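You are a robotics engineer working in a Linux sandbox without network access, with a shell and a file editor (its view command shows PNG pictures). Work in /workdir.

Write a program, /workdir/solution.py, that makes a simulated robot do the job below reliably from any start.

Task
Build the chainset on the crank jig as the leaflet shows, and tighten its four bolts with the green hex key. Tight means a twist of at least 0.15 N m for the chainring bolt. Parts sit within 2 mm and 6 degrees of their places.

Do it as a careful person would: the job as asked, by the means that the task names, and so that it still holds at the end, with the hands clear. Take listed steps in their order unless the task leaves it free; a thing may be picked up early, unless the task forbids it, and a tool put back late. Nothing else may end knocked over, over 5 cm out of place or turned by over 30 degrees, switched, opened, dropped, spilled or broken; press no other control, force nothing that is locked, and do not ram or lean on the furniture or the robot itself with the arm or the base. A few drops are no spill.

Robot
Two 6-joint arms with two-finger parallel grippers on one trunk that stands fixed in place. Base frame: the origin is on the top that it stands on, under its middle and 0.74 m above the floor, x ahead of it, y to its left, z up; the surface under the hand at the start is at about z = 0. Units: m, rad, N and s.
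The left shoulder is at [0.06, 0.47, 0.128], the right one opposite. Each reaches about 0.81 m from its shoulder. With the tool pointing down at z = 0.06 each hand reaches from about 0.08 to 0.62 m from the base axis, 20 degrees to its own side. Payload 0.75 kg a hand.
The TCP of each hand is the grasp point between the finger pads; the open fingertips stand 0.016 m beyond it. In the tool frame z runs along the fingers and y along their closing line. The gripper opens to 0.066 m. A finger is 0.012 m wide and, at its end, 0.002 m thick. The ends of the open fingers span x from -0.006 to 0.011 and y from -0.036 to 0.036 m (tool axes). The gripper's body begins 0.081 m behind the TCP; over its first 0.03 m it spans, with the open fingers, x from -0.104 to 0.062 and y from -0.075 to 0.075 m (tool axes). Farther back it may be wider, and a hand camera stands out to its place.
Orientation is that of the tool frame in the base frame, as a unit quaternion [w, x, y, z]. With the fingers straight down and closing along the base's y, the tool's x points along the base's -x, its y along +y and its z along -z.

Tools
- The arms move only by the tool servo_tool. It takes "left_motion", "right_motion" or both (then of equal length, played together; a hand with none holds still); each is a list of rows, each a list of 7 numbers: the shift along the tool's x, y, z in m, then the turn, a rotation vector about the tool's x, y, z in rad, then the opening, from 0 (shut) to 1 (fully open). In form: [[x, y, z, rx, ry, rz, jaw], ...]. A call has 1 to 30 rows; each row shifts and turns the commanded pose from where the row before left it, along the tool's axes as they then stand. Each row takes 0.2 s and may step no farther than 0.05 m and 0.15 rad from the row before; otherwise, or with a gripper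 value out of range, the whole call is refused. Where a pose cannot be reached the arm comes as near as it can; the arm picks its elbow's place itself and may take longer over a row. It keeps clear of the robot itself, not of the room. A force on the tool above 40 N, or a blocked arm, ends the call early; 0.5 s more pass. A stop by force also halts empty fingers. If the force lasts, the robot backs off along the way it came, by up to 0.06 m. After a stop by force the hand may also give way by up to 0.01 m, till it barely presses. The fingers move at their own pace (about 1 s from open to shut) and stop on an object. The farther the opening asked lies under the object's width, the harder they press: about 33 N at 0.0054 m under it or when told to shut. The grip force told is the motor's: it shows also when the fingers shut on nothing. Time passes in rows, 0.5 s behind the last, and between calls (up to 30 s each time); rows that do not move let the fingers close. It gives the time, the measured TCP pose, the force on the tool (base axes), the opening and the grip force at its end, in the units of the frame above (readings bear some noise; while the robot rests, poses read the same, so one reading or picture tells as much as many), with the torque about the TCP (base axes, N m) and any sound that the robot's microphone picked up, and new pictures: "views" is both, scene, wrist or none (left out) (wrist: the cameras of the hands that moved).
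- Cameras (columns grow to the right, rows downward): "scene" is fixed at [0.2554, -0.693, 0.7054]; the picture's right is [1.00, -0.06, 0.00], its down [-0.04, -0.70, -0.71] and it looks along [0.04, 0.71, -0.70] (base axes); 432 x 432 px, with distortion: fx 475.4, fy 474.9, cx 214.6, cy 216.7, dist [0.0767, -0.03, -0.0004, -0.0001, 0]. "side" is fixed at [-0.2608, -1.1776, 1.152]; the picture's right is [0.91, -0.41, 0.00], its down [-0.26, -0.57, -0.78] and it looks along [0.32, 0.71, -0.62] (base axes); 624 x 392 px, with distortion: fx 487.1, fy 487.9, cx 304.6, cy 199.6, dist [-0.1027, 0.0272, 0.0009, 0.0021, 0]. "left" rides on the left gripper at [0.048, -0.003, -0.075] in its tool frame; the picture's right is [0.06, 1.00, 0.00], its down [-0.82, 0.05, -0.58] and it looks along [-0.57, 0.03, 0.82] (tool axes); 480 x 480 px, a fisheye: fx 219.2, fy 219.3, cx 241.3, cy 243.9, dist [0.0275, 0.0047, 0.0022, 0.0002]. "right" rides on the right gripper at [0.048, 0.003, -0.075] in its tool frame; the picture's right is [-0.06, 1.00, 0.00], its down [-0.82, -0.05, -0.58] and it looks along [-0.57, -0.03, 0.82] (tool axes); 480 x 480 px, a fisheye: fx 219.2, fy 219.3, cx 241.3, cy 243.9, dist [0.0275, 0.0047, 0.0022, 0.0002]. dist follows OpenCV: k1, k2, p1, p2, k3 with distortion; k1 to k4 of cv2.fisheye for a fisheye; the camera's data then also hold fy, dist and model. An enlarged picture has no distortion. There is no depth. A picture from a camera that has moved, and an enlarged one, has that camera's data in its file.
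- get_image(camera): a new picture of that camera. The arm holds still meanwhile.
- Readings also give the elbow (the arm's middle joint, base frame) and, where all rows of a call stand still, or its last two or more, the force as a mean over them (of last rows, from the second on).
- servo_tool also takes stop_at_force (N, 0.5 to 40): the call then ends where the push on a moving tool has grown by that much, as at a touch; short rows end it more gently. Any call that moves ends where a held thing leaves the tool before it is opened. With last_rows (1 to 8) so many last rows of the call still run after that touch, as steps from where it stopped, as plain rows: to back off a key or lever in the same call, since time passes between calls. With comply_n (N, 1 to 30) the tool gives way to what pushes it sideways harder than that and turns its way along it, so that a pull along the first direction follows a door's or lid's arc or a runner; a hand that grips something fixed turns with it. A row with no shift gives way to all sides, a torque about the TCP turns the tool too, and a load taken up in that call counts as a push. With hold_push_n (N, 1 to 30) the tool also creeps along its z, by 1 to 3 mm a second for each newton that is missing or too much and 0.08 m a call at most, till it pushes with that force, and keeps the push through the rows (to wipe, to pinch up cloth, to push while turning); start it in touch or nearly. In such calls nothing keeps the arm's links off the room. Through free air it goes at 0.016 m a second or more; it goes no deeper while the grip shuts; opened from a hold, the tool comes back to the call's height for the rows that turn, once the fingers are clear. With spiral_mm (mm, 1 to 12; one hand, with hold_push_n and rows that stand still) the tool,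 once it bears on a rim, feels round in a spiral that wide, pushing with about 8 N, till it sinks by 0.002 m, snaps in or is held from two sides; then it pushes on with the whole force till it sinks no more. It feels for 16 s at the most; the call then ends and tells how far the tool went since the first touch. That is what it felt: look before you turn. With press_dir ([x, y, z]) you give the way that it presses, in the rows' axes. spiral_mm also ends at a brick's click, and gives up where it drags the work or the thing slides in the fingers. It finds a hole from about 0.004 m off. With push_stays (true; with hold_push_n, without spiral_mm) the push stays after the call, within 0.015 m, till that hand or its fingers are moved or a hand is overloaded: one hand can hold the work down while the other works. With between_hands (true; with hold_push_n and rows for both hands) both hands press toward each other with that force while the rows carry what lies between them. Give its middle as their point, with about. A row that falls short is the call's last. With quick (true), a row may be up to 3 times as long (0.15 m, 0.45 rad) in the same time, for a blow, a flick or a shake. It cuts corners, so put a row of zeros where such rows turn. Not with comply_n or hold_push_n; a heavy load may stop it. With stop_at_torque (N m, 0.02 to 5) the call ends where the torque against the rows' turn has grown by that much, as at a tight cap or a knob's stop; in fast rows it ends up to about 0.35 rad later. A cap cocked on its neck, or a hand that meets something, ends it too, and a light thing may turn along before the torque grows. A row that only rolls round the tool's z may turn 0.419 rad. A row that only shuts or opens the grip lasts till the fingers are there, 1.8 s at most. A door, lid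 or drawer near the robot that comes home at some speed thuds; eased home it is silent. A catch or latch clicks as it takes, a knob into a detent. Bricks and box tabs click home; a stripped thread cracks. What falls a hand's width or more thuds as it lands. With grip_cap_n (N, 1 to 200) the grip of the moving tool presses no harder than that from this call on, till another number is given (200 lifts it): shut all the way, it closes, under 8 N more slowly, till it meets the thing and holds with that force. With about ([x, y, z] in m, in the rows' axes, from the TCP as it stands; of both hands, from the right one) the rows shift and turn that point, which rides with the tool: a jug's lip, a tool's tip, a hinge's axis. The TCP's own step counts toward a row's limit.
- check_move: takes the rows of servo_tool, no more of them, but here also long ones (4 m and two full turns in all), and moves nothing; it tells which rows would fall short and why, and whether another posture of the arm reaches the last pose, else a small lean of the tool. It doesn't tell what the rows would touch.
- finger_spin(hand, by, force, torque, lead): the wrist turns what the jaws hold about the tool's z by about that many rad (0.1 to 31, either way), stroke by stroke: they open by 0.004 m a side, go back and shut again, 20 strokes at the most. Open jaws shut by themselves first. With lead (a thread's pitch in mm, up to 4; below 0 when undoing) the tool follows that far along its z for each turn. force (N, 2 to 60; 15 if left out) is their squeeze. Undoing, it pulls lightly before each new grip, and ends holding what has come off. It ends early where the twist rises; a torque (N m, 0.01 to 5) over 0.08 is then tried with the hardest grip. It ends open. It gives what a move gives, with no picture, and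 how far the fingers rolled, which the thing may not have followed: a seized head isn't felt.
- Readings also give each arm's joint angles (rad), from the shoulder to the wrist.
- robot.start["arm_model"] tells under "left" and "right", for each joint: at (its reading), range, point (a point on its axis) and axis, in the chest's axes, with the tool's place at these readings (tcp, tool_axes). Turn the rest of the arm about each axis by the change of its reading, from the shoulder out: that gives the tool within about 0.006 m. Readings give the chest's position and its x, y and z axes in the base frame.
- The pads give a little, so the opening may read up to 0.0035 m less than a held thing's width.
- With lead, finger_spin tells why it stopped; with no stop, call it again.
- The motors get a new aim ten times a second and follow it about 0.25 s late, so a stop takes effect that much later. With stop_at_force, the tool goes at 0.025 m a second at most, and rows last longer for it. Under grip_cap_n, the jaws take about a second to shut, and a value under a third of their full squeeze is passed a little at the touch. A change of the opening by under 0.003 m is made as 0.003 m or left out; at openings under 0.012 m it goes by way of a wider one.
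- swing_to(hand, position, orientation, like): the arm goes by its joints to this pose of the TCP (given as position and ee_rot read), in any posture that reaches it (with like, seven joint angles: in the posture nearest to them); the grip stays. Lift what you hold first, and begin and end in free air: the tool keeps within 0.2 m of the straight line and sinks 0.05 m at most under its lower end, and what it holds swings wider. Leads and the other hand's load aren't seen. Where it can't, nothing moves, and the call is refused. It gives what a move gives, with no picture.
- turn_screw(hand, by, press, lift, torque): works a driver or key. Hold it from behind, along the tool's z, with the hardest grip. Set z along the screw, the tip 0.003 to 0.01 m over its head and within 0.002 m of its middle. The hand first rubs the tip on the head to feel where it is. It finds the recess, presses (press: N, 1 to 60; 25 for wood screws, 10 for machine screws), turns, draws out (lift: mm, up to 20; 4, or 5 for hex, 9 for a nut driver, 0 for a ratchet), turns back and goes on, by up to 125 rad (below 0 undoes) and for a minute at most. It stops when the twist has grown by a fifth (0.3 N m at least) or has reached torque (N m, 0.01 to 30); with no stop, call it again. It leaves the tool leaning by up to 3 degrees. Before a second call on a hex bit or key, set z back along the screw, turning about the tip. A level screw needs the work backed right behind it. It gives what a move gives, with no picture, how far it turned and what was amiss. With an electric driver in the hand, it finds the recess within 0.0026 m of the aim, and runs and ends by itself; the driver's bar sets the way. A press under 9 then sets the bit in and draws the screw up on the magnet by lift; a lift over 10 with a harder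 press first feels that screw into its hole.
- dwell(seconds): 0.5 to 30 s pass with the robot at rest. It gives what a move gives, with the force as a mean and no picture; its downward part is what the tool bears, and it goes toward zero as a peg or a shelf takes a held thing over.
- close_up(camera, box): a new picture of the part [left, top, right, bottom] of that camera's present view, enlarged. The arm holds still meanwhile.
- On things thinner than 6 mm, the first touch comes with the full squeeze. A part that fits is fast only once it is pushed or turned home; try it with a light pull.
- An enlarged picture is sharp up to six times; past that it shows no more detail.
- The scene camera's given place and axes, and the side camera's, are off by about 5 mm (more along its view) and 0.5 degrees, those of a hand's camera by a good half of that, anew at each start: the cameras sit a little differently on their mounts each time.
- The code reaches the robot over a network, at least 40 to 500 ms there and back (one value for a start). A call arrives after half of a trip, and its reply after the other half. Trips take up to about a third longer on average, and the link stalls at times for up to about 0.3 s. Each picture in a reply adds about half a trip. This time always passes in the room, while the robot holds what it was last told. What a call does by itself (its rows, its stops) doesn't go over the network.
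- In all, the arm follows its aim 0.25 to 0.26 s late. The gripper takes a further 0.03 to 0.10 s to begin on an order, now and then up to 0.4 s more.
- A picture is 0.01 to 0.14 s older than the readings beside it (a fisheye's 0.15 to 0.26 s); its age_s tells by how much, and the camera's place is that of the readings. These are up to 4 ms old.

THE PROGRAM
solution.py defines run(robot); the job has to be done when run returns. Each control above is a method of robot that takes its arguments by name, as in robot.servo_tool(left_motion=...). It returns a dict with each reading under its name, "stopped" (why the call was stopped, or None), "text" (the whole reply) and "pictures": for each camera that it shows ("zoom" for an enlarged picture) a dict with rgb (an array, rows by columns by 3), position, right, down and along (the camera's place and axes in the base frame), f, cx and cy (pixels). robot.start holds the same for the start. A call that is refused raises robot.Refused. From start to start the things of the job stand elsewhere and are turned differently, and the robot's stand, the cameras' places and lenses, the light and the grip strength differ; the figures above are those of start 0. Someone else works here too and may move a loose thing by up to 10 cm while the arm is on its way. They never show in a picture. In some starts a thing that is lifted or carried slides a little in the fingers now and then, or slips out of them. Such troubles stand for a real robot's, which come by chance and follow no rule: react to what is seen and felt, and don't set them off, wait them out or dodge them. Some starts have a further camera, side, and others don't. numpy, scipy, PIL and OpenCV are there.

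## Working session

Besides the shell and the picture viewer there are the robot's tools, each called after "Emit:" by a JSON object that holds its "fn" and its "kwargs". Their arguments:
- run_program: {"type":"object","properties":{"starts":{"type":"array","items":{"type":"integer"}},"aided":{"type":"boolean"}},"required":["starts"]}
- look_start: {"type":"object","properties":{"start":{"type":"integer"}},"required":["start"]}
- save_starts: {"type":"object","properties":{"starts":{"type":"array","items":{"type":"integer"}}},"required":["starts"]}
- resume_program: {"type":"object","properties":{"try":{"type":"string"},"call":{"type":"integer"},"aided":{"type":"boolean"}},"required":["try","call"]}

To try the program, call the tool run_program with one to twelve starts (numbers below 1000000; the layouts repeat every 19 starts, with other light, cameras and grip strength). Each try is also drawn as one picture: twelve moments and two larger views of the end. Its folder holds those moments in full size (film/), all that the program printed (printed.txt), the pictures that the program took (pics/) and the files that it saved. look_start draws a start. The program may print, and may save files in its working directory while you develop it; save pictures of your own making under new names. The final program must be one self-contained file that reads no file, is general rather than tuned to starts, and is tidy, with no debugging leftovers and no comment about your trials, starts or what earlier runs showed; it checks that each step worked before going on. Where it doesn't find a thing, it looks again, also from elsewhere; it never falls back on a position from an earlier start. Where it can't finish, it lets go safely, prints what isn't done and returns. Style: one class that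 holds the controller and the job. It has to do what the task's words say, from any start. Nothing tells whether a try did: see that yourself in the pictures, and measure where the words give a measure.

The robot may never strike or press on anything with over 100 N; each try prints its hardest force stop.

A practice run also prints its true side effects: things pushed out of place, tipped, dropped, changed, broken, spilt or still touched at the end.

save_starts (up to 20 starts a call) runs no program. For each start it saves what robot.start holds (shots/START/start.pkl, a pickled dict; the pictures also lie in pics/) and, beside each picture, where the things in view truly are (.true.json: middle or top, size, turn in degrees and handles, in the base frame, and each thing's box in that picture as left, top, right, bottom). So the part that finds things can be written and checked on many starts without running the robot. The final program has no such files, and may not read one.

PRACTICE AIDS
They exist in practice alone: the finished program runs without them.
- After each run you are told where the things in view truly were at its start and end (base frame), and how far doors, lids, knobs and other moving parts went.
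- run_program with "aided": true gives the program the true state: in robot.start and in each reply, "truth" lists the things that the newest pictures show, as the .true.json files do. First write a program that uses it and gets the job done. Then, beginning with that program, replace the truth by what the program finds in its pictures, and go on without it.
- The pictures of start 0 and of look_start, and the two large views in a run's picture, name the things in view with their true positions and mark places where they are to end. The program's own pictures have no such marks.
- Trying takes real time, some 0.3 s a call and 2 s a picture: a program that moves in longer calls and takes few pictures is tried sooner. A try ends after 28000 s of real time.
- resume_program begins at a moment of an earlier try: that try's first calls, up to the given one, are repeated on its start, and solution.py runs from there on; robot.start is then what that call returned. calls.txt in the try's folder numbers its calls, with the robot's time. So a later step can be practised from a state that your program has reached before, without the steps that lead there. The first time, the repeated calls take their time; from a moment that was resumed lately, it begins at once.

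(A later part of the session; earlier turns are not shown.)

```bash
cd /workdir && cat src/d_arm.py src/e_core.py
```

```text
# ---------------------------------------------------------------- arms

SHOULDER = {'left': np.array([60.0, 470.0, 128.0]), 'right': np.array([60.0, -470.0, 128.0])}
MIRROR = {'left': np.array([-1, 1, 1, -1, 1, -1]), 'right': np.ones(6)}
FULL_OPENING, ELBOW_LEFTMOST = 66.0, 490.0
UPPER_ARM, FOREARM, HAND = (59.55, 300.0), 300.0, 199.7
JOINT_LOW = np.array([-3.054, -1.815, 0.20, -3.054, -1.832, -3.054])
JOINT_HIGH = np.array([3.054, 1.221, 3.106, 3.054, 2.199, 3.054])
JOINT_AXES = np.array([EZ, EY, EY, EX, EY, EX])
LINKS = [np.eye(4), frame((UPPER_ARM[0], 0, UPPER_ARM[1]), (0, -np.pi / 2, 0)), at(FOREARM), np.eye(4), np.eye(4),
         frame((HAND, 0, 0), (0, np.pi / 2, 0))]


def chain(side, joints):
    """The frames that the six joints turn, and the tool's."""
    pose, frames = frame(SHOULDER[side]), []
    for axis, angle, link in zip(JOINT_AXES, joints, LINKS):
        frames.append(pose @ frame(turn=axis * angle))
        pose = frames[-1] @ link
    return frames + [pose]


def forward(side, joints):
    return chain(side, joints)[-1]


def jacobian(side, joints):
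    """Shift of the TCP and turn of the tool (base axes) for each joint."""
    *frames, tool = chain(side, joints)
    axes = np.array([f[:3, :3] @ axis for f, axis in zip(frames, JOINT_AXES)])
    return np.c_[np.cross(axes, tool[:3, 3] - np.array(frames)[:, :3, 3]), axes].T


def backward(side, tool):
    """Joint angles (elbow up, wrist bent down) for a tool pose, or None where it is too far."""
    wrist = tool[:3, 3] - HAND * tool[:3, 2] - SHOULDER[side]
    upper, span = np.hypot(*UPPER_ARM), norm(wrist)
    if not 120 < span < upper + FOREARM:
        return None
    slant = np.arctan2(*UPPER_ARM)
    lift = np.arccos((upper ** 2 + span ** 2 - FOREARM ** 2) / (2 * upper * span))
    bend = np.pi - np.arccos((upper ** 2 + FOREARM ** 2 - span ** 2) / (2 * upper * FOREARM))
    joints = [np.arctan2(wrist[1], wrist[0]), np.arccos(wrist[2] / span) - lift - slant, bend + slant]
    forearm = frame(turn=EZ * joints[0]) @ frame(turn=EY * (joints[1] + joints[2] - np.pi / 2))
    m = forearm[:3, :3].T @ tool[:3, :3] @ LINKS[-1][:3, :3].T
    return np.array(joints + [np.arctan2(m[1, 0], -m[2, 0]), np.arccos(np.clip(m[0, 0], -1, 1)),
                              np.arctan2(m[0, 1], m[0, 2])])


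def elbow_reach(joints):
    return UPPER_ARM[0] * np.cos(joints[1]) + UPPER_ARM[1] * np.sin(joints[1])


def leeway(side, joints):
    """How far the joints stay from their ends and from a stretched elbow or wrist (negative: out of reach)."""
    if joints is None:
        return -1.0
    elbow = SHOULDER[side][1] + np.sin(joints[0]) * elbow_reach(joints)
    return min((joints - JOINT_LOW).min(), (JOINT_HIGH - joints).min(), joints[2] - 0.4, joints[4] - 0.2,
               (ELBOW_LEFTMOST - elbow) / 100)


def lead(joints, way):
    """How far the motors' aims lie from joints that are moving each way: by their friction, and by their sag."""
    lever = elbow_reach(joints) + 0.5 * FOREARM * np.sin(joints[1] + joints[2])
    return 1e-3 * (np.array([2.4, 8.2 + 0.0385 * lever, 7.3, 3.4, 3.8, 3.5]) * way - [0, 6.2 + 0.0535 * lever, 6, 0, 0, 0])


def hand_pose(point, heading, lean=0.0):
    """Tool pose at a point: its camera faces along `heading`, and its wrist leans that way by `lean`."""
    return at(*point, heading) @ frame(turn=(0, np.pi + lean, 0))


def adjoint(pose):
    """Carries a small shift and turn out of a frame that has this pose."""
    turn = pose[:3, :3]
    return np.block([[turn, np.cross(pose[:3, 3], turn.T).T], [np.zeros((3, 3)), turn]])


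def read_pose(reply, side):
    w, *vector = reply[side + '_ee_rot']
    return frame(np.array(reply[side + '_position']) * 1000, Rotation.from_quat([*vector, w]).as_rotvec())


def read_joints(reply, side):
    """The joint readings, sharpened by the finer reading of the tool's place."""
    joints = np.delete(reply[side + '_joint angles'], 2) * MIRROR[side]
    read, reckoned = read_pose(reply, side), forward(side, joints)
    miss = np.r_[read[:3, 3] - reckoned[:3, 3], six_of(read @ inv(reckoned))[3:]]
    trust = np.repeat([1 / 0.1, 1 / 0.001], 3)
    rows = np.vstack([jacobian(side, joints) * trust[:, None], np.eye(6) / 0.0006])
    return joints + np.linalg.lstsq(rows, np.r_[miss * trust, np.zeros(6)], rcond=None)[0]


# ---------------------------------------------------------------- hands (in the tool's frame)

TIP_Z, TIP_MIDDLE, TIP_HALF = 15.55, 3.2, 4.96
PADS = at(TIP_MIDDLE, 0, TIP_Z - 3)
HAND_BOXES = [((-22, 24), (-76, 76), (-105, -79)), ((-110, -30), (-24, 24), (-140, -88)),
              ((-32, 32), (-35, 35), (-225, -105)), ((24, 63), (-12, 12), (-88, -63))]
HAND_POINTS = np.vstack([list(itertools.product(*(np.linspace(*span, int(np.ptp(span) / 18) + 2) for span in box)))
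                         for box in HAND_BOXES])
# The leans (in degrees) at which a part may be pinched, each with a cost.
LEANS = {**dict.fromkeys(LARGE, {0: 0, 15: 0.4, -15: 0.4, 25: 0.6, 35: 0.9, -30: 0.9}),
         'spacer': {30: 0, 35: 0.1, 38: 0.2, 20: 0.25, 10: 0.5, 0: 0.75, -45: 1, -55: 1, 50: 1.2},
         'bolt': {0: 0, 15: 0.1, -15: 0.1, 30: 0.2, -45: 0.2, -38: 0.3, -30: 0.5, 45: 1, 54: 1}}


def finger_section(back):
    """The spans in x and y of a finger, so far behind its tip; y counts from the half opening."""
    return ((TIP_MIDDLE - TIP_HALF - 0.345 * back, TIP_MIDDLE + TIP_HALF + 0.189 * back),
            (0.096 * back - 0.09, 1.5 + 0.465 * back))


def both_fingers(points, opening):
    return [(np.array(points) + EY * opening / 2) * (1, side, 1) for side in (1, -1)]


@functools.lru_cache(64)
def finger_points(opening):
    points = [(x, y, TIP_Z - back) for back in (0, 2, 5, 9, 14, 20, 27, 35, 44, 54, 65, 78)
              for x, y in itertools.product(*(np.linspace(*span, n) for span, n in zip(finger_section(back), (5, 3))))]
    return np.vstack(both_fingers(points + list(itertools.product([31], (5, 17, 29), (-44, -60))), opening))


def finger_outline(opening):
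    """The fingers' edges that their own camera sees against the bench."""
    ((far, near), (inner, outer)), ((far_up, near_up), (inner_up, outer_up)) = finger_section(0), finger_section(34)
    edges = [((far + 0.5, inner, TIP_Z), (near - 0.5, inner, TIP_Z)), ((far, inner, TIP_Z), (far_up, inner_up, TIP_Z - 34)),
             ((near, outer, TIP_Z), (near_up, outer_up, TIP_Z - 34))]
    return Record(name='fingers', shape=wires(np.vstack(both_fingers(edges, opening)), 0.7), pose=np.eye(4))


def finger_shade(opening, pad=0.8):
    """What the hand hides from a camera."""
    wedge = [(x, y, TIP_Z - back) for back in (-pad, 72)
             for x, y in itertools.product(*(np.add(span, (-pad, pad)) for span in finger_section(back)))]
    wedge += list(itertools.product((-27, 22), (7, 34), [-80]))
    knuckle = [(x, y, z) for x, z in ((19, -36), (30, -45), (32, -54), (29, -62), (19, -64)) for y in (4, 30)]
    hulls = both_fingers(wedge, opening) + both_fingers(knuckle, opening)
    hulls += [list(itertools.product(*box)) for box in HAND_BOXES[:3]]
    return Record(name='hand', shape=shape([], hulls), pose=np.eye(4))


def pinch_pose(point, heading, lean, depth):
    """The tool's pose with the middle of its pads at a point and the lowest corner of its tips `depth` below."""
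    back = max(0.3, (depth - TIP_HALF * abs(np.sin(lean))) / np.cos(lean))
    aside = np.sign(lean) * max(0.0, TIP_HALF - (depth - back * np.cos(lean)) / max(abs(np.sin(lean)), 1e-6))
    return hand_pose(point, heading, lean) @ at(aside - TIP_MIDDLE, 0, back - TIP_Z)


def way_out(tool):
    """The way that open fingers leave what lies between them."""
    return EZ if abs(tool[2, 1]) < 0.7 else -tool[:3, 2]


def hands_apart(tool, other):
    points = np.vstack([HAND_POINTS, finger_points(30)[::3]])
    return cdist(apply(tool, points), apply(other, points)).min()


def pinches(kind, pose, from_top=False):
    """The ways to take a part at this pose: the tool's pose, the width between the fingers, and a cost.

    The key is taken by an end of its handle or, `from_top`, in line with its shaft.
    """
    if kind == 'key' and from_top:
        return [(pose @ at(z=KEY_LENGTH - 3, yaw=yaw * DEG) @ frame(turn=EX * np.pi), 16, 0) for yaw in (90, -90)]
    if kind == 'key':
        return [(pose @ at(yaw=end) @ at(0, 26, KEY_LENGTH - KEY_HANDLE / 2, slant * DEG) @ frame(turn=EX * np.pi / 2)
                 @ at(yaw=np.pi * (slant > 0)) @ at(-TIP_MIDDLE, 0, 4.5 - TIP_Z), KEY_HANDLE, abs(slant) / 100)
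                for end, slant in itertools.product((0, np.pi), range(-90, 91, 10)) if abs(slant) >= 20]
    found = []
    for point, closing, width, depths, extra in holds(kind, pose):
        for flip, (lean, cost), depth in itertools.product((1, -1), LEANS[kind].items(), depths):
            tool = pinch_pose(point, bearing(closing) + flip * np.pi / 2, lean * DEG, depth)
            unseen = kind in LARGE and (inv(tool) @ pose)[0, 3] < -15
            found.append((tool, width, extra + cost + 0.4 * (depths[0] - depth) + 2 * unseen))
    return found


# ---------------------------------------------------------------- room on the bench

MAP_CORNER, MAP_SIZE = np.array([-700, -600]), np.array([1400, 1100])
LEAFLET_FOOT, LEAFLET_HALF = 172, 330


def terrain(pieces):
    """Heights of all that stands on the bench, a cell to the millimetre, widened by each of several margins."""
    x, y = (np.arange(size) + corner for size, corner in zip(MAP_SIZE, MAP_CORNER))
    heights = np.outer(np.clip(2.2 * (y - LEAFLET_FOOT), 0, 280), np.abs(x) < LEAFLET_HALF).astype(np.float32)
    patches = []
    for p in pieces:
        for solid in p.shape.solids:
            rings = [[apply(p.pose, np.c_[o, np.full(len(o), z)]) for o in solid.outlines]
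                     for z in (solid.low[2], solid.high[2])]
            corners = np.vstack(rings[0] + rings[1])
            flat = abs(p.pose[2, 2]) > 0.9
            outlines = rings[1] if flat else [cv2.convexHull(corners[:, :2].astype(np.float32))[:, 0]]
            patches.append((corners[:, 2].max(), [o[:, :2] for o in outlines]))
    drawn = np.zeros_like(heights)
    for top, outlines in sorted(patches, key=lambda patch: patch[0]):
        cv2.fillPoly(drawn, [np.rint((o - MAP_CORNER) * 16).astype(np.int32) for o in outlines], float(top), shift=4)
    return {margin: cv2.dilate(np.maximum(heights, drawn), cv2.getStructuringElement(cv2.MORPH_ELLIPSE, (2 * margin + 1,) * 2))
            for margin in (0, 2, 4, 10)}


def height_at(heights, points):
    cells = np.clip(np.rint(np.asarray(points)[..., :2] - MAP_CORNER).astype(int), 0, MAP_SIZE - 1)
    return heights[cells[..., 1], cells[..., 0]]


def draped(heights, grid):
    return np.dstack([grid[..., :2], height_at(heights, grid)])


def headroom(heights, points):
    return (points[:, 2] - height_at(heights, points)).min()


def crowding(ground, tool, fingers):
    """A cost for how near the hand comes to other things; infinite where it would touch them."""
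    body = headroom(ground[10], apply(tool, HAND_POINTS))
    points = apply(tool, fingers)
    if body < 5 or headroom(ground[0], points) < -0.5:
        return np.inf
    return max(0, 15 - body) / 10 + sum(cost for margin, cost in ((2, 1.5), (4, 0.5))
                                        if headroom(ground[margin], points) < -0.5)


# ---------------------------------------------------------------- the robot's ways

# How far a joint lands from where it is sent.
SCATTER = np.array([1.2, 3.0, 2.5, 2.2, 2.5, 2.2]) * 1e-3
# Likely errors: of the board's place, then for each arm of its foot, its joint readings and its camera's mount.
ARM_ERRORS = np.r_[1.5, 1.5, 2, [0.004] * 3, 0.012, 0.02, 0.025, 0.04, 0.045, 0.045, [3] * 3, [0.006] * 3]
ERRORS = np.r_[9, 9, 3, 0.003, 0.003, 0.014, ARM_ERRORS, ARM_ERRORS]
SLACK = np.diag(np.repeat([0.5, 0.003], 3) ** 2)
GRIP_DOUBT = np.diag([1.2, 0.7, 1.2, 0.025, 0.04, 0.025]) ** 2
SURE = 0.35
SHOULDER_ONLY = np.eye(6)[1]
PARKED = {'left': hand_pose((380, 390, 220), 0), 'right': hand_pose((340, -400, 240), 0)}

# For each kind of part: the points at which it is threaded on, how deep, from what heights it may be let fall home,
# how closely it is aimed (level, height, tilt, yaw), and how far above its seat it may seem once it is there.
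FITS = {'crank': Record(bores=[(0, 0, 0), (CRANK_LENGTH, 0, 0)], entry=13, drops=(0, 3), aim=(0.9, 2, 0.014, 0.008), high=2.3),
        **{kind: Record(bores=np.c_[POSTS, np.zeros(4)], entry=POST_TOP - STACK[kind], drops=drops,
                        aim=(0.6, 1.5, 0.02, 0.008), high=high)
           for kind, drops, high in (('guard', (0, 3, 6), 2.3), ('big', (0, 2, 4), 2.3), ('small', (0,), 1.4))},
        'spacer': Record(bores=[(0, 0, 0)], entry=7, drops=(0, 1, 2.5), aim=(0.6, 1.5, 0.035, 0.1), high=4.5),
        'bolt': Record(bores=[(0, 0, 0)], entry=2, drops=(0,), aim=(0.6, 1.5, 0.035, 0.1), high=2.5),
        'key': Record(bores=[(0, 0, 0)], entry=35, drops=(0,), aim=(0.6, 1.5, 0.025, 0.1), high=5)}
ORDER = [('crank', None), ('guard', None), ('big', None), ('spacer0', 1), ('spacer1', 2), ('spacer2', 0), ('spacer3', 3),
         ('small', None)]
BOLTS = {f'bolt{post}': post for post in (0, 2, 3, 1)}
TIGHT = 0.48


class ChainsetBuilder:
    """Both arms, what is known of the bench (in the board's frame), and the job.

    A step that goes amiss raises RuntimeError; `persist` then clears the hands and takes it up again.
    """

    def __init__(self, robot):
        self.robot = robot
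        self.arms = {}
        for k, side in enumerate(SHOULDER):
            lens, read = view_of(robot.start['pictures'][side]), read_pose(robot.start, side)
            self.arms[side] = Record(side=side, slot=np.arange(18) + 6 + 18 * k, lens=lens, mount=inv(read) @ lens.read,
                                     command=read, jaw=FULL_OPENING, droop=np.zeros(6), trim=np.eye(4), blur=SLACK,
                                     held=None, grip=None, doubt=GRIP_DOUBT, watching=False)
        self.note(robot.start)
        self.base = np.eye(4)
        self.errors, self.error_cov = np.zeros(len(ERRORS)), np.diag(ERRORS ** 2)
        self.sightings = []
        self.places = {'board': np.eye(4), **STANDS, 'key': KEY_STAND, **{f'spacer{k}': PEGS[k] for k in range(4)}}
        self.lost, self.seated = {}, set()

    # ------------------------------------------------------------ where the hands truly are

    def note(self, reply):
        for side, arm in self.arms.items():
            arm.joints = read_joints(reply, side)
            arm.opening = reply[side + '_opening'] * 1000
            arm.torque = reply[side + '_moment'][2]
        return reply

    def other(self, arm):
        return self.arms['left' if arm.side == 'right' else 'right']

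    def foot(self, arm):
        """The arm's frame at its shoulder."""
        return nudge(self.errors[:6]) @ self.base @ frame(SHOULDER[arm.side]) @ nudge(self.errors[arm.slot[:6]])

    def eye(self, arm):
        """The camera's pose in the tool's frame."""
        return arm.mount @ nudge(self.errors[arm.slot[12:]])

    def links(self, arm, joints):
        root = self.foot(arm) @ frame(-SHOULDER[arm.side])
        return [root @ link for link in chain(arm.side, joints + self.errors[arm.slot[6:12]])]

    def tool(self, arm, joints=None):
        return self.links(arm, arm.joints if joints is None else joints)[-1] @ arm.trim

    def joints_for(self, arm, tool):
        """The joint readings at which the tool truly has this pose, or None."""
        joints = backward(arm.side, frame(SHOULDER[arm.side]) @ inv(self.foot(arm)) @ tool @ inv(arm.trim))
        return None if joints is None else wrap(joints - self.errors[arm.slot[6:12]])

    def foresee(self, arm, joints):
        """The camera's pose at these readings (with None: in the tool's frame), and how the errors move it."""
        camera, slopes = self.eye(arm), np.zeros((6, len(ERRORS)))
        slopes[:, arm.slot[12:]] = np.eye(6)
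        if joints is not None:
            *links, tool = self.links(arm, joints)
            camera = tool @ camera
            slopes[:, :6] = adjoint(inv(camera))
            slopes[:, arm.slot[:6]] = adjoint(inv(camera) @ self.foot(arm))
            for column, link, axis in zip(arm.slot[6:12], inv(camera) @ np.array(links), JOINT_AXES):
                slopes[:, column] = np.r_[np.cross(link[:3, 3], link[:3, :3] @ axis), link[:3, :3] @ axis]
        return camera, slopes

    def learn(self, arm, joints, guess, prior, found, slack):
        """Adds what a picture told of the camera's pose, and finds the errors that explain all pictures best."""
        firmness = np.linalg.inv(found.cov) - 0.97 * np.linalg.inv(prior)
        step = np.linalg.solve(firmness, np.linalg.solve(found.cov, found.step))
        scale = np.linalg.inv(np.linalg.cholesky(4 * np.linalg.inv(firmness) + slack))
        alike = [s for s in self.sightings if s.arm is arm and joints is not None and s.joints is not None
                 and np.abs(s.joints - joints).max() < 0.05]
        self.sightings = [s for s in self.sightings if not any(s is other for other in alike[1:])]
        self.sightings.append(Record(arm=arm, joints=joints, pose=guess @ inv(nudge(step)), scale=scale))
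        for _ in range(3 if len(self.sightings) < 20 else 1):
            normal, pull = np.diag(ERRORS ** -2.0), -self.errors / ERRORS ** 2
            for sighting in self.sightings:
                camera, slopes = self.foresee(sighting.arm, sighting.joints)
                miss, rows = sighting.scale @ six_of(inv(camera) @ sighting.pose), sighting.scale @ slopes
                doubt = miss @ np.linalg.solve(np.eye(6) + rows @ self.error_cov @ rows.T, miss)
                normal += rows.T @ rows / (1 + doubt / 25)
                pull += rows.T @ miss / (1 + doubt / 25)
            self.error_cov = np.linalg.inv(normal)
            self.errors = self.errors + self.error_cov @ pull
```

```bash
cd /workdir && cat src/f_look.py
```

```text
    # ------------------------------------------------------------ looking

    def bench(self, without=()):
        return [piece(name, pose) for name, pose in self.places.items() if name not in without]

    def fixtures(self):
        """The robot's own parts that stand on the table."""
        return [piece('mast', at(*self.base[:2, 3]))] + [piece('foot', at(*self.foot(arm)[:2, 3]))
                                                         for arm in self.arms.values()]

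    def hands(self):
        """Both hands and their loads."""
        return [p for arm in self.arms.values()
                for p in shifted([finger_shade(arm.opening)] + ([piece(arm.held, arm.grip)] if arm.held else []),
                                 self.tool(arm))]

    def screens(self, name=None):
        """All that can hide the named part."""
        return [p for p in self.hands() + self.bench() if p.name != name]

    def camera(self, arm):
        return self.tool(arm) @ self.eye(arm)

    def sees(self, arm, tool, points, margin):
        """Which points the hand's camera has in view, past its fingers, when the tool has this pose."""
        points = apply(inv(tool @ self.eye(arm)), points)
        hidden = hidden_by(shifted([finger_shade(arm.opening)], inv(self.eye(arm))), points)
        return (norm(project(arm.lens, points) - arm.lens.centre) < arm.lens.size[0] / 2 - margin) & ~hidden

    def photo(self, arm, points, pad):
        """A close-up, by the hand's camera, of those of the points that the fingers leave in sight."""
        points = np.atleast_2d(points)
        shown = self.sees(arm, self.tool(arm), points, 30)
        points = apply(inv(self.camera(arm)), points[shown] if shown.any() else points)
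        pixels = project(arm.lens, points)
        half = int(np.clip(np.ptp(pixels, axis=0).max() / 2 + arm.lens.f[0] * np.arctan(pad / norm(points).min()), 38, 140))
        middle = (pixels.min(0) + pixels.max(0) - arm.lens.size) / 2
        column, row = (arm.lens.size / 2 + unit(middle) * min(norm(middle), 232 - half)).astype(int).tolist()
        reply = self.robot.close_up(camera=arm.side, box=[column - half, row - half, column + half, row + half])
        return view_of(reply['pictures']['zoom'])

    def take_bearings(self, arm, view, unsure=(), bent=False):
        """Tells from the known things in a picture where the camera is; an arm `bent` by a touch teaches nothing."""
        camera = self.camera(arm)
        slopes = self.foresee(arm, arm.joints)[1]
        arm.blur = 2 * (slopes @ self.error_cov @ slopes.T + SLACK * (5 if bent else 1))
        screens = self.hands() + [p for p in self.bench() if p.name in unsure]
        found = match(view, shifted(self.bench(unsure), inv(camera)), shifted(screens, inv(camera)), np.eye(4), arm.blur)
        if found.score < 0.3 or found.count < 40:
            return
        if not bent:
            self.learn(arm, arm.joints, camera, arm.blur, found, SLACK)
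        arm.trim = inv(self.links(arm, arm.joints)[-1]) @ camera @ inv(found.motion) @ inv(self.eye(arm))
        arm.blur = np.linalg.inv(np.linalg.inv(4 * found.cov) + np.linalg.inv(arm.blur))

    def study_fingers(self, arm):
        """Tells from the fingers' outline how the camera sits on the hand."""
        view = self.photo(arm, apply(self.tool(arm), (0, 0, 0)), arm.opening + 12)
        mount = arm.slot[12:]
        prior = 2 * self.error_cov[np.ix_(mount, mount)] + SLACK
        found = match(view, shifted([finger_outline(arm.opening)], inv(self.eye(arm))), [], np.eye(4), prior)
        if found.score > 0.6:
            self.learn(arm, None, self.eye(arm), prior, found, 0.02 * SLACK)
            arm.trim = np.eye(4)
        return found.score > 0.6

    def find_board(self, pictures):
        """Tells from the fixed cameras' pictures where the robot stands from the board."""
        kit, trials = self.bench(), []
        for view in [view_of(picture) for name, picture in pictures.items() if name not in self.arms]:
            yaws = [at(yaw=yaw * DEG) for yaw in range(0, 360, 2)]
            for score, pose in sweep(view, view.read, kit, [], level_grid((350, 0, 18), 560, 4), yaws, 1):
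                seen = inv(view.read) @ pose
                found = match(view, shifted(kit, seen), [], seen, np.diag([8, 8, 6, 0.01, 0.01, 0.025]) ** 2)
                trials.append((score + found.score, pose @ nudge(found.step)))
        score, pose = max(trials, key=lambda trial: trial[0], default=(0, np.eye(4)))
        self.base = inv(at(*pose[:2, 3], 0, bearing(pose[:, 0])))
        return score > 0.42

    def measure(self, arm, view, name, guess, spread):
        """The pose of a part near a guess, and how well the picture bears it out."""
        back = inv(self.camera(arm))
        pivot = back @ frame(apply(guess, MIDDLES[kind_of(name)]))
        prior = np.diag(np.square(spread)) + adjoint(inv(pivot)) @ arm.blur @ adjoint(inv(pivot)).T
        found = match(view, [piece(name, back @ guess)], shifted(self.screens(name), back), pivot, prior)
        return inv(back) @ found.motion @ back @ guess, found.score

    def identify(self, arm, view, name, point, span):
        """As `measure`, for a part that rests in any way within `span` of a point."""
        kind, camera, heights = kind_of(name), self.camera(arm), self.ground([name])[0]
        levels, cell, spread = (2, 20, 42, 62), 2.2, (3, 3, 8, 0.08, 0.08, 0.05)
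        if kind in ROUND:
            levels, areas = np.unique(height_at(heights, level_grid(point, 16, 1)), return_counts=True)
            levels, cell, spread = levels[(areas > 60) & (levels < 80)], 0.4, (0.4, 0.4, 0.2, 0.02, 0.02, 0.06)
        trials = []
        for level in levels:
            ray = camera[:3, 3] - point
            grid = level_grid(point + ray * (level + 5 - point[2]) / ray[2], span + 30 * cell, cell)
            poses = [at(z=level, yaw=yaw * DEG) @ rest for rest, yaws in RESTS[kind] for yaw in yaws]
            for score, pose in sweep(view, camera, [piece(name, np.eye(4))], self.screens(name), grid, poses, 2):
                under = height_at(heights, circle(4.5, apply(pose, MIDDLES[kind])[:2]))
                if kind not in ROUND or np.mean(under == level) > 0.25:
                    trials.append((score, pose))
        found = [(None, 0.0)]
        for score, pose in sorted(trials, key=lambda trial: -trial[0])[:1 if kind in ROUND else 3]:
            pose, fit = self.measure(arm, view, name, pose, spread)
            found.append((pose, (score + fit) / 2 if kind == 'bolt' else fit))
        return max(found, key=lambda trial: trial[1])

    def in_sight(self, arm, view, points):
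        """Which points of the bench a picture shows."""
        back = inv(self.camera(arm))
        shown = in_picture(view, apply(back, points)) & (points[..., 2] < 80) & (points[..., 1] < LEAFLET_FOOT)
        shown[shown] = self.sees(arm, self.tool(arm), points[shown], 35)
        shown[shown] = ~hidden_by(shifted(self.screens() + self.fixtures(), back), apply(back, points[shown]), 1.5)
        return shown

    def suspects(self, arm, view, name, spot, heights):
        """Points round a spot at which a wide picture, and close-ups of its specks, seem to show such a part."""
        trials = []
        if kind_of(name) in ROUND:
            grid, eye = draped(heights, level_grid(spot, 260, 1.5)), self.camera(arm)
            for row, col in specks(view, apply(inv(eye), grid), grid[..., 2], self.in_sight(arm, view, grid))[:6]:
                ray = eye[:3, 3] - grid[row, col]
                point = grid[row, col] + 5 * ray / ray[2]
                trials.append(self.identify(arm, self.photo(arm, point, 24), name, point, 10))
        else:
            trials.append(self.identify(arm, view, name, spot, 150))
        return [apply(pose, MIDDLES[kind_of(name)]) for pose, score in sorted(trials, key=lambda trial: -trial[1])
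                if score > SURE]

    def search(self, names, centre, spread):
        """Looks from one place after another, the likeliest first, till it has found these parts of one kind."""
        missing, heights = list(names), terrain(self.bench())[0]
        cells = draped(self.ground()[0], level_grid((0, 0, 0), 520, 8))
        unseen = (1 + (norm(cells - centre) / spread) ** 2 / 4) ** -2
        unseen *= (cells[..., 2] < 74) & (cells[..., 1] > -300) & (cells[..., 1] < LEAFLET_FOOT)
        for roll in (0, 1, -1) * 4:
            likely = cv2.GaussianBlur(unseen, (0, 0), 8, borderType=cv2.BORDER_CONSTANT)
            spot = cells[np.unravel_index(likely.argmax(), likely.shape)]
            arm = self.hover(spot, 280, roll)
            view = self.photo(arm, spot, 220)
            self.take_bearings(arm, view)
            unseen *= np.where(self.in_sight(arm, view, cells), 0.15, 1 - 0.5 * (norm(cells - spot) < 90))
            for point in self.suspects(arm, view, missing[0], spot, heights):
                small = kind_of(missing[0]) in ROUND
                arm = self.hover(point, 190 if small else 240, roll)
                view = self.photo(arm, point, 40 if small else 130)
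                self.take_bearings(arm, view)
                pose, score = self.identify(arm, view, missing[0], point, 12 if small else 50)
                if score > SURE + 0.06:
                    self.places[missing.pop(0)] = pose
                if not missing:
                    return
        raise RuntimeError(f'{" and ".join(missing)} cannot be found')

    def lose(self, name, pose):
        """Notes that a part is no longer where it was thought to be."""
        self.places.pop(name, None)
        self.seated.discard(name)
        self.lost[name] = apply(pose, MIDDLES[kind_of(name)])

    def look_at(self, arm, name, pose):
        view = self.photo(arm, outline(name, pose), 28)
        self.take_bearings(arm, view, [name])
        return view

    def check_place(self, arm, name, spread):
        """Looks at a part where it should lie, and notes where it does."""
        guess, kind = self.places[name], kind_of(name)
        view = self.look_at(arm, name, guess)
        if kind == 'bolt' and name not in self.seated:
            pose, score = self.identify(arm, view, name, apply(guess, MIDDLES[kind]), 2.5 * spread[0])
        else:
            pose, score = self.measure(arm, view, name, guess, spread)
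        if score < SURE:
            self.lose(name, guess)
            raise RuntimeError(f'{name} is no longer where it was')
        self.places[name] = pose

    def check_seat(self, arm, name, seat):
        """Looks whether a part sits in its seat; if not, it counts as lost, or as lying where it is seen."""
        fit, self.places[name] = FITS[kind_of(name)], seat
        pose, score = self.measure(arm, self.look_at(arm, name, seat), name, seat, (0.6, 0.6, 2, 0.02, 0.02, 0.015))
        miss = np.abs(apply(inv(seat) @ pose, fit.bores) - fit.bores)
        if score < SURE:
            del self.places[name]
        elif norm(miss[:, :2]).max() < 0.8 + fit.high / 2 and miss[:, 2].max() < fit.high:
            self.seated.add(name)
        else:
            self.places[name] = pose
        return name in self.seated

    def measure_grip(self, arm, view):
        """Tells from the hand's own camera how the held part lies in the fingers."""
        back, trials = inv(self.eye(arm)), []
        screens = shifted([finger_shade(arm.opening + 2.5)], back) + shifted(self.bench(), inv(self.camera(arm)))
        for swing, widen in [(0, 1)] + [(swing, 10) for swing in (0, 0.35, -0.35, 0.7, -0.7, 1.1, -1.1)]:
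            if swing and max(trial[0] for trial in trials) > SURE + 0.03:
                break
            guess = back @ PADS @ frame(turn=EY * swing) @ inv(PADS) @ arm.grip
            found = match(view, [piece(arm.held, guess)], screens, back @ PADS, widen * GRIP_DOUBT)
            trials.append((found.score - 0.02 * (widen > 1), inv(back) @ found.motion @ guess))
        score, grip = max(trials, key=lambda trial: trial[0])
        if score < SURE - 0.05:
            raise RuntimeError(f'{arm.held} is not to be seen in the fingers')
        ray = unit(self.eye(arm)[:3, 3] - PADS[:3, 3])
        arm.grip, arm.doubt = grip, block_diag(4 * np.outer(ray, ray), 2 * GRIP_DOUBT[3:, 3:])

    def watch_load(self, arm):
        """Corrects the grip by where the other hand's camera sees the load's lower end, though not by how far off."""
        watcher, tool = self.other(arm), self.tool(arm)
        view = self.photo(watcher, apply(tool @ arm.grip, [(0, 0, -12), (0, 0, 14)]), 24)
        self.take_bearings(watcher, view)
        back = inv(self.camera(watcher))
        pivot = back @ tool @ PADS
        prior, ray = arm.doubt + np.diag([0.2, 0.2, 0.2, 0.003, 0.003, 0.003]) ** 2, 0.03 * inv(pivot)[:3, 3]
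        loose = prior + block_diag(np.outer(ray, ray) + 0.06 * np.eye(3), 1e-5 * np.eye(3))
        found = match(view, [piece(arm.held, back @ tool @ arm.grip)], shifted(self.screens(arm.held), back), pivot, loose)
        if found.score > SURE - 0.05:
            share = prior @ np.linalg.inv(loose)
            arm.grip = PADS @ nudge(share @ found.step) @ inv(PADS) @ arm.grip
            arm.doubt = prior - share @ prior + 4 * share @ found.cov @ share.T

    def check_load(self, arm, below, bent=False):
        """Looks at the held part and the pose below that it is to have; gives the pose that it has."""
        if arm.opening < 4:
            raise RuntimeError(f'{arm.held} has left the fingers')
        trim = arm.trim
        if arm.held == 'key' and arm.grip[2, 2] < -0.7:
            view = self.photo(arm, below[:3, 3], 60)
        else:
            view = self.photo(arm, np.vstack([outline(arm.held, pose) for pose in (self.tool(arm) @ arm.grip, below)]), 16)
            self.measure_grip(arm, view)
        self.take_bearings(arm, view, bent=bent)
        if self.other(arm).watching:
            self.watch_load(arm)
        pose = self.tool(arm) @ arm.grip
        if bent:
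            arm.trim = trim
        return pose
```

```bash
cd /workdir && cat src/g_move.py
```

```text
    # ------------------------------------------------------------ moving

    def ground(self, without=()):
        return terrain(self.bench(without) + self.fixtures())

    def ease(self, arm, tool):
        return leeway(arm.side, self.joints_for(arm, tool))

    def play(self, arm, aims, rest=1):
        """Sends the motors a run of aims (joint angles), a row each."""
        rows, jaw, arm.watching = [], float(arm.jaw / FULL_OPENING), False
        for aim in aims:
            step = six_of(inv(arm.command) @ forward(arm.side, np.clip(aim, JOINT_LOW + 0.02, JOINT_HIGH - 0.02)))
            parts = int(max(norm(step[:3]) / 48, norm(step[3:]) / (0.145 if norm(step[:5]) > 1e-8 else 0.4))) + 1
            for way in [arm.command @ nudge(step * (k + 1) / parts) for k in range(parts)]:
                rows.append((six_of(inv(arm.command) @ way) * np.repeat([0.001, 1], 3)).round(8).tolist() + [jaw])
                arm.command = way
        rows += [[0.0] * 6 + [jaw]] * rest
        for first in range(0, len(rows), 30):
            reply = self.note(self.robot.servo_tool(**{arm.side + '_motion': rows[first:first + 30]}))
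            if reply['stopped'] or 'out of reach' in reply['text']:
                arm.command = read_pose(reply, arm.side)
                raise RuntimeError(f'the {arm.side} arm did not finish a move')

    def steer(self, arm, path, rest=1, free=True):
        """Takes the joints through these readings, with their aims leading by their play and droop."""
        aims, start, turned_at, way = [], arm.joints, arm.joints, np.zeros(6)
        for joints in path:
            going = (np.abs(joints - turned_at) > 0.4 * SCATTER) | ((joints - turned_at) * way > 0)
            way, turned_at = np.where(going, np.sign(joints - turned_at), way), np.where(going, joints, turned_at)
            aims.append(joints + lead(joints, way) + arm.droop)
        self.play(arm, aims, rest)
        if free:
            arm.droop = np.clip(arm.droop + 0.35 * np.abs(way) * np.clip(path[-1] - arm.joints, -0.02, 0.02), -0.04, 0.04)

    def set_jaw(self, arm, opening):
        rest = 2 + int(abs(opening - arm.opening) / 12)
        arm.jaw = min(opening, FULL_OPENING)
        self.play(arm, [], rest)

    def within_reach(self, arm, tool):
        """Joint readings for a pose on the way, drawn toward the shoulder if it lies too far."""
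        inward = unit((self.foot(arm) - tool)[:3, 3] * (1, 1, 0))
        for shift in range(0, 150, 3):
            joints = self.joints_for(arm, frame(inward * shift) @ tool)
            if joints is not None and joints[2] > 0.4 and joints[4] < JOINT_HIGH[4] - 0.03:
                return joints
        raise RuntimeError(f'the {arm.side} arm cannot reach a pose on its way')

    def line(self, arm, start, goal, pace):
        step = six_of(inv(start) @ goal)
        count = int(max(norm(step[:3]), 250 * norm(step[3:])) / pace) + 1
        return [self.within_reach(arm, start @ nudge(step * (k + 1) / count)) for k in range(count)]

    def slide(self, arm, goal, pace=10.0, free=True):
        """Moves the tool in a straight line, by `pace` millimetres a row."""
        self.steer(arm, self.line(arm, self.tool(arm), goal, pace), free=free)

    def sink(self, arm, goal, within=0.8, tries=4):
        """Takes the tool to a goal's height by the shoulder alone."""
        extra = 0.0
        for _ in range(tries):
            short = (self.tool(arm) - goal)[2, 3]
            if abs(short) > within:
                rate = (self.tool(arm, arm.joints + 1e-3 * SHOULDER_ONLY) - self.tool(arm))[2, 3] / 1e-3
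                turns = np.linspace(0, (short + extra) / rate, int(abs(short) / 3) + 3)[1:]
                self.steer(arm, [arm.joints - SHOULDER_ONLY * turn for turn in turns], free=False)
                extra = 0.5 * np.clip((self.tool(arm) - goal)[2, 3], -3, 3)

    def twist(self, arm, by, point=(0, 0, 0)):
        """Turns the motors' aim about the tool's z through a point of the tool."""
        turns = np.linspace(0, by, int(abs(by) / 0.39) + 3)[1:]
        self.play(arm, [backward(arm.side, arm.command @ about(point, turn)) for turn in turns])

    def travel(self, arm, goal):
        """Takes the tool and its load to a pose in free air, over all that stands between and round the mast."""
        start, end = self.tool(arm), self.within_reach(arm, goal)
        step = six_of(inv(start) @ goal)
        count = int(max(norm(step[:3]) / 24, norm(step[3:]) / 0.09, np.abs(end - arm.joints).max() / 0.09)) + 1
        shares = np.linspace(0, 1, 3 * count + 1)
        shares = 0.5 * shares + 0.5 * np.sin(shares * np.pi / 2) ** 2
        direct = [self.tool(arm, arm.joints + (end - arm.joints) * share) for share in shares]
        points = np.vstack([HAND_POINTS, finger_points(max(arm.opening, arm.jaw)),
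                            outline(arm.held, arm.grip) if arm.held else np.zeros((0, 3))])
        heights, routes = self.ground()[10], []
        for bulge in (0, 50, 110, 180):
            poses = [at(y=bulge * np.sin(np.pi * share) ** 0.7) @ pose for share, pose in zip(shares.clip(0, 0.999999), direct)]
            cruise = max(pose[2, 3] + 16 - headroom(heights, apply(pose, points)) for pose in poses)
            routes.append((cruise + 0.3 * bulge, [at(z=max(0, cruise - pose[2, 3])) @ pose for pose in poses[::3]]))
        poses = min(routes, key=lambda route: route[0])[1]
        path = self.line(arm, start, poses[0], 15) + [self.within_reach(arm, pose) for pose in poses[1:]]
        self.steer(arm, path + self.line(arm, poses[-1], self.tool(arm, end), 15))

    def upright(self, arm, point, roll, lean=0.0, carried=(0, 0, 0)):
        """The tool pointing down, rolled against the arm's plane, with one of its points at a place."""
        pose = hand_pose((0, 0, 0), bearing(point - self.foot(arm)[:3, 3]) - roll, lean)
        return frame(point - apply(pose, carried)) @ pose

    def hover(self, point, height, roll=0.0):
        """Brings a free hand's camera to a height, as nearly over a point as it can; gives that arm."""
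        heights, options = self.ground()[10], []
        points = np.vstack([HAND_POINTS, finger_points(FULL_OPENING)])
        for arm, back, forth, swing in itertools.product(self.arms.values(), range(-120, 400, 30), (0, 60, -60, 140, -140),
                                                         (0, 0.7, -0.7, 1.6, -1.6)):
            outward = (point - self.foot(arm)[:3, 3]) * (1, 1, 0)
            place = np.r_[point[:2], height] - back * unit(outward) + forth * EY
            cost = np.hypot(back, forth) + 30 * abs(swing) + 0.1 * norm(self.tool(arm)[:3, 3] - place)
            options += [] if arm.held else [(cost, arm, place, swing)]
        for _, arm, place, swing in sorted(options, key=lambda option: option[0]):
            pose = self.upright(arm, place, roll + swing, 0.1, arm.mount[:3, 3])
            if self.ease(arm, pose) > 0.08 and all(headroom(heights, apply(at(y=-y) @ pose, points)) > 18 for y in (0, 25)):
                self.park(self.other(arm))
                arm.jaw = FULL_OPENING
                self.travel(arm, pose)
                return arm
        raise RuntimeError('no hand finds a place to look from')

    def stand_by(self, arm, point):
        """Brings the hand's camera to where it sees a point from the side, clear of the hand that works there."""
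        ground, worker, options = self.ground(), self.other(arm), []
        home, hand = bearing(self.foot(arm)[:3, 3] - point), shifted([finger_shade(worker.opening, 3)], self.tool(worker))
        for side, swing, lean, (out, up) in itertools.product(np.arange(-1.2, 1.3, 0.3), (0.3, -0.3, 0.7, -0.7),
                                                              (0.65, 0.9, 1.05), ((165, 125), (140, 135))):
            place = point + np.r_[polar(out, home + side), up]
            pose = hand_pose((0, 0, 0), home + side + swing, lean)
            pose = frame(place - (pose @ arm.mount)[:3, 3]) @ pose
            cost = self.strain(arm, pose, 0) + 0.3 * abs(side) + up / 30
            if cost < np.inf and self.sees(arm, pose, [point], 50).all():
                across = abs(unit(place - point) @ self.tool(worker)[:3, 1]) * (worker.held != 'key')
                hidden = hidden_by(shifted(hand, frame(-place)), point - place + np.outer((0, 6, 12), EZ)).sum()
                options.append((cost + 2 * across + hidden + crowding(ground, pose, finger_points(FULL_OPENING)), pose))
        for cost, pose in sorted(options, key=lambda option: option[0]):
            if cost < np.inf and hands_apart(pose, self.tool(worker)) > 50:
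                arm.jaw = 30
                if apart(pose, self.tool(arm), 150) > 12:
                    self.travel(arm, pose)
                arm.watching = True
                return

    def park(self, arm):
        goal = nudge(self.errors[:6]) @ self.base @ PARKED[arm.side]
        if apart(self.tool(arm), goal, 150) > 40:
            self.travel(arm, goal)

    def settle(self, arm, goal, point, limits, above=0.0, tries=8):
        """Trims the joints till a point of the tool is within `limits` (level, height, tilt, yaw) of its goal.

        The joints stick and slip, so as few as possible are moved. With `above` the tool stays so much short
        of the goal along the way that the shoulder alone would take it.
        """
        weights = 1 / np.array(limits)[[0, 0, 1, 2, 2, 3]]
        for tries_left in range(tries, -1, -1):
            tool = self.tool(arm)
            axes = np.array([link[:3, :3] @ axis for link, axis in zip(self.links(arm, arm.joints), JOINT_AXES)])
            levers = apply(tool, point) - np.array(self.links(arm, arm.joints))[:6, :3, 3]
            slopes = np.c_[np.cross(axes, levers), axes].T
            sinking = slopes[:, 1] / slopes[2, 1]
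            miss = np.r_[apply(goal, point) - apply(tool, point), six_of(goal @ inv(tool))[3:]] + above * sinking
            scale = np.diag(weights)
            if above:
                scale[:2, 2] = -weights[:2] * sinking[:2]
            miss, slopes = scale @ miss, scale @ slopes
            if max(norm(miss[:2]), abs(miss[2]), norm(miss[3:5]), abs(miss[5])) < 1 or not tries_left:
                return bool(tries_left)
            options = []
            for used in list(itertools.product((0, 1), repeat=6))[1:]:
                turns = np.linalg.lstsq(slopes * used, miss, rcond=None)[0]
                options.append((np.sum((miss - slopes @ turns) ** 2) + 0.15 * np.sum((slopes * used * SCATTER) ** 2), turns))
            turns = min(options, key=lambda option: option[0])[1]
            self.steer(arm, [arm.joints + turns])
```

```bash
cd /workdir && cat src/h_handle.py
```

```text
    # ------------------------------------------------------------ planning

    def strain(self, arm, tool, rise):
        """A cost for how hard a pose, and one above it, is to reach."""
        joints = self.joints_for(arm, tool) if tool[2, 2] < 0.3 else None
        ease = leeway(arm.side, joints)
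        if ease > 0.07 and rise:
            ease = min(ease, self.ease(arm, at(z=rise) @ tool) + 0.05)
        return 6 * max(0, 0.4 - ease) + 0.05 * abs(joints[5]) if ease > 0.07 else np.inf

    def picks(self, name, ground):
        """The ways in which either arm can take a part from where it lies, the best first."""
        kind, pose, found = kind_of(name), self.places[name], []
        for (number, (tool, width, cost)), gap in itertools.product(enumerate(pinches(kind, pose)), (5, 2.5)):
            cost += (5 - gap) / 4 + crowding(ground, tool, finger_points(width + 2 * gap))
            found += [Record(cost=cost + self.strain(arm, tool, 30), arm=arm, name=name, number=number, tool=tool,
                             grip=grip_of(kind, pose, tool), width=width, gap=gap, from_top=False)
                      for arm in self.arms.values() if cost < np.inf]
        return sorted((pick for pick in found if pick.cost < np.inf), key=lambda pick: pick.cost)

    def placing(self, arm, grip, width, seats, drops, ground, least=np.inf):
        """The best of the seats for a part that is held so, and how far above it the fingers have to let go."""
        best = Record(cost=least, seat=None, drop=0)
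        for seat, extra in seats:
            tool = seat @ inv(grip)
            cost = extra + self.strain(arm, tool, 25) if extra < best.cost else np.inf
            if cost < best.cost:
                squeeze, drop = min((crowding(ground, at(z=drop) @ tool, finger_points(width + 4)) + 0.1 * drop, drop)
                                    for drop in drops)
                if cost + squeeze < best.cost:
                    best = Record(cost=cost + squeeze, seat=seat, drop=drop)
        return best

    def plan(self, name, seats, least=np.inf):
        """The best pick for taking a part from where it lies to one of the seats, or None."""
        ground, best = self.ground([name]), None
        for pick in self.picks(name, ground)[:300]:
            place = self.placing(pick.arm, pick.grip, pick.width, seats, FITS[kind_of(name)].drops, ground, least - pick.cost)
            if place.seat is not None:
                best, least = pick, pick.cost + place.cost
        return best

    def stopovers(self, name, seats, ground):
        """Free places, each with a cost, from which a part can be taken straight to one of its seats."""
        kind = kind_of(name)
        if kind in LARGE:
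            return [(STANDS[kind] @ at(yaw=k * np.pi / 2), 0) for k in range(4 if kind in RIMS else 1)]
        rest, onward, found = RESTS[kind][0][0], [], []
        for (tool, width, cost), arm in itertools.product(pinches(kind, rest)[:36], self.arms.values()):
            cost += self.placing(arm, grip_of(kind, rest, tool), width, seats, FITS[kind].drops, ground).cost
            onward.append((cost, arm, tool, finger_points(width + 10)))
        onward = sorted(onward, key=lambda way: way[0])[:4]
        for x, y, yaw in itertools.product(range(-140, 141, 40), (5, 30, 55), range(0, 360, 20)):
            spot = at(x, y, BOARD_TOP, yaw * DEG)
            if height_at(ground[10], apply(spot, 1.5 * outline(name, rest))).max() <= BOARD_TOP:
                found.append((spot @ rest, min(cost + self.strain(arm, spot @ tool, 30) + crowding(ground, spot @ tool, fingers)
                                               for cost, arm, tool, fingers in onward)))
        return sorted(found, key=lambda seat: seat[1])

    # ------------------------------------------------------------ taking and placing

    def pinch(self, pick):
        """Brings the open fingers round a part from close by, looking at it on the way, and shuts them."""
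        arm, name, goal, kind = pick.arm, pick.name, pick.tool, kind_of(pick.name)
        for back, spread in ((16, (3, 3, 0.5, 0.01, 0.01, 0.06)), (9, (0.7, 0.7, 0.3, 0.01, 0.01, 0.02))):
            self.check_place(arm, name, np.maximum(spread, (kind == 'key') * np.repeat([1.5, 0.02], 3)))
            tools = pinches(kind, self.places[name], pick.from_top)
            goal = tools[pick.number % len(tools)][0]
            if apart(goal, pick.tool, 30) > 8:
                raise RuntimeError(f'{name} has moved')
            arm.jaw = pick.width + 2 * pick.gap
            self.slide(arm, frame(back * way_out(goal)) @ goal)
        if way_out(goal) is EZ:
            self.settle(arm, goal, PADS[:3, 3], (0.9, 3, 0.025, 0.03), above=9, tries=4)
            self.sink(arm, goal)
        else:
            self.slide(arm, goal, 5)
            self.settle(arm, goal, PADS[:3, 3], (1.2, 1, 0.02, 0.03), tries=4)
        slip = (inv(self.tool(arm) @ PADS) @ goal @ PADS)[:3, 3] * (1, 0, 1)
        self.set_jaw(arm, 0)
        if not pick.width - 4 < arm.opening < pick.width + 2:
            raise RuntimeError(f'the fingers missed {name}')
        arm.held, arm.grip = name, frame(slip) @ grip_of(kind, self.places.pop(name), goal)
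        self.seated.discard(name)

    def take(self, pick):
        """Fetches a part, lifts it and looks at how it is held."""
        if pick is None:
            raise RuntimeError('no hand can take the part where it lies')
        arm = pick.arm
        self.park(self.other(arm))
        arm.jaw = max(pick.width + 2 * pick.gap, 30)
        self.travel(arm, frame(42 * way_out(pick.tool)) @ pick.tool)
        self.pinch(pick)
        self.slide(arm, at(z=50 if pick.name == 'key' else 25) @ self.tool(arm), 6)
        self.check_load(arm, self.tool(arm) @ arm.grip)

    def approach(self, arm, seats, drops, above):
        """Carries the held part to a height over the seat that its grip suits best; gives that placing."""
        for _ in range(4):
            grip = arm.grip
            place = self.placing(arm, grip, arm.opening + 1, seats, drops, self.ground())
            if place.seat is None:
                break
            goal = at(z=above) @ place.seat @ inv(grip)
            if apart(goal, self.tool(arm), 150) > 60:
                self.park(self.other(arm))
                self.travel(arm, goal)
            else:
                self.slide(arm, goal)
            self.check_load(arm, at(z=above - 14) @ place.seat)
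            if apart(grip, arm.grip, 30) < 4:
                return place
            seats = [(place.seat, -1), *seats]
        raise RuntimeError(f'{arm.held} lies badly in the fingers')

    def thread(self, arm, mouth, depth, sway):
        """Aims the load at the pose where it enters, bears down and wiggles; true once it has gone `depth` in."""
        fit, goal = FITS[kind_of(arm.held)], mouth @ inv(arm.grip)
        middle = np.mean(fit.bores, 0)
        self.settle(arm, goal, apply(arm.grip, middle), fit.aim, above=3.5, tries=5)
        self.sink(arm, at(z=-4.5) @ goal, 1.5, 2)
        for radius in (0, 1.0, 2.2):
            if radius or sway > 0.1:
                poses = [at(*polar(radius * np.sin(np.pi * t), 6 * np.pi * t), -4.5)
                         @ about(apply(mouth, middle), sway * np.sin(2 * np.pi * t)) @ goal for t in np.linspace(0, 1, 29)]
                self.steer(arm, [self.within_reach(arm, pose) for pose in poses], free=False)
            miss = apply(inv(mouth) @ self.check_load(arm, mouth, bent=True), fit.bores) - fit.bores
            if norm(miss[:, :2]).max() > 3.5:
                break
            if miss[:, 2].max() < -depth and norm(miss[:, :2]).max() < 1.8:
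                return True
        self.slide(arm, at(z=12) @ self.tool(arm), 5, free=False)
        return False

    def fit_on(self, arm, seats):
        """Threads the held part on to what it sits on, and lets it go there; false if it will not go."""
        name, fit = arm.held, FITS[kind_of(arm.held)]
        for _ in range(5):
            place = self.approach(arm, seats, fit.drops, fit.entry + 14)
            seats, mouth = [(place.seat, -1), *seats], at(z=fit.entry) @ place.seat
            self.slide(arm, at(z=5) @ mouth @ inv(arm.grip), 5)
            if name in BOLTS and not self.other(arm).watching:
                self.stand_by(self.other(arm), mouth[:3, 3])
            self.check_load(arm, mouth)
            if self.thread(arm, mouth, min(1.8, fit.entry / 2), 0.012):
                self.slide(arm, at(z=place.drop - 0.5) @ place.seat @ inv(arm.grip), 3, free=False)
                self.let_go(arm)
                if not self.check_seat(arm, name, place.seat):
                    self.lose(name, place.seat)
                return True
        return False

    def lay_down(self, arm, seats):
        """Sets the held part down on the board: at one of the seats or, failing that, just as it hangs."""
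        name, ground, drops = arm.held, self.ground(), (0, 1, 2.5)
        loose = self.placing(arm, arm.grip, arm.opening + 1, seats, drops, ground).seat is None
        if loose:
            points = np.vstack([outline(name, arm.grip), finger_points(arm.opening + 8)])
            tools = [self.upright(arm, np.array([x, y, 0]), roll, carried=apply(arm.grip, MIDDLES[kind_of(name)]))
                     for x, y, roll in itertools.product(range(-240, 241, 40), (30, 60), (0, 1.5, -1.5))]
            tools = [at(z=1.5 - headroom(ground[10], apply(tool, points))) @ tool for tool in tools]
            goal = min(tools, key=lambda tool: self.strain(arm, tool, 20) + tool[2, 3] / 3)
            self.park(self.other(arm))
            self.travel(arm, at(z=14) @ goal)
        else:
            place = self.approach(arm, seats, drops, 14)
            goal = at(z=place.drop + 0.3) @ place.seat @ inv(arm.grip)
        self.slide(arm, at(z=4) @ goal, 5)
        self.sink(arm, goal, tries=2)
        self.let_go(arm)
        if loose:
            self.lose(name, self.places[name])

    def let_go(self, arm):
        """Opens the fingers as far as there is room, and takes them away."""
        tool, ground = self.tool(arm), self.ground()
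        gap = next((gap for gap in (16, 10) if crowding(ground, tool, finger_points(arm.opening + gap)) < 1.5), 6.5)
        self.places[arm.held], arm.held = tool @ arm.grip, None
        self.set_jaw(arm, arm.opening + gap)
        self.slide(arm, frame(24 * way_out(tool)) @ tool, 6)
        self.set_jaw(arm, 46)

    def advance(self, name, seats):
        """Takes a part one step nearer to its seat, from wherever it is; true once it is seen to sit there."""
        holder, fit = next((arm for arm in self.arms.values() if arm.held == name), None), FITS[kind_of(name)]
        if holder:
            suits = self.placing(holder, holder.grip, holder.opening + 1, seats, fit.drops, self.ground()).seat is not None
            if not (suits and self.fit_on(holder, seats)):
                self.lay_down(holder, self.stopovers(name, seats, self.ground()))
        elif name not in self.places:
            seat = seats[0][0]
            if norm(self.lost[name] - apply(seat, MIDDLES[kind_of(name)])) < fit.entry + 25:
                self.check_seat(self.hover(self.lost[name], 230), name, seat)
            if name not in self.places:
                self.search([name], self.lost[name], 50)
        elif name not in self.seated:
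            self.take(self.plan(name, seats, 4 if name in BOLTS else np.inf)
                      or self.plan(name, self.stopovers(name, seats, self.ground([name]))))
        return name in self.seated

    def recover(self):
        """After a mishap: notes what the hands have lost, and takes them clear of the work."""
        for arm in sorted(self.arms.values(), key=lambda arm: bool(arm.held)):
            self.play(arm, [], 2)
            self.places.pop(arm.held, None)
            if arm.held and arm.opening < 4:
                self.lose(arm.held, self.tool(arm) @ arm.grip)
                arm.held = None
            if not arm.held and arm.jaw < 12:
                self.set_jaw(arm, max(arm.opening + 7, 13))
            if apart(self.tool(arm), self.base @ PARKED[arm.side], 150) > 60:
                self.slide(arm, frame(24 * (EZ if arm.held else way_out(self.tool(arm)))) @ self.tool(arm), 6, free=False)

    def persist(self, step, *args):
        """Repeats a step till it tells that its work is done, recovering from mishaps in between."""
        mishaps, cleared = [], 0
        for _ in range(30):
            try:
                if len(mishaps) > cleared:
                    self.recover()
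                    cleared = len(mishaps)
                if step(*args):
                    return
            except RuntimeError as mishap:
                mishaps.append(str(mishap))
                if len(mishaps) > 9 or mishaps[-4:] == [str(mishap)] * 4:
                    raise
        raise RuntimeError('it took too many tries')
```

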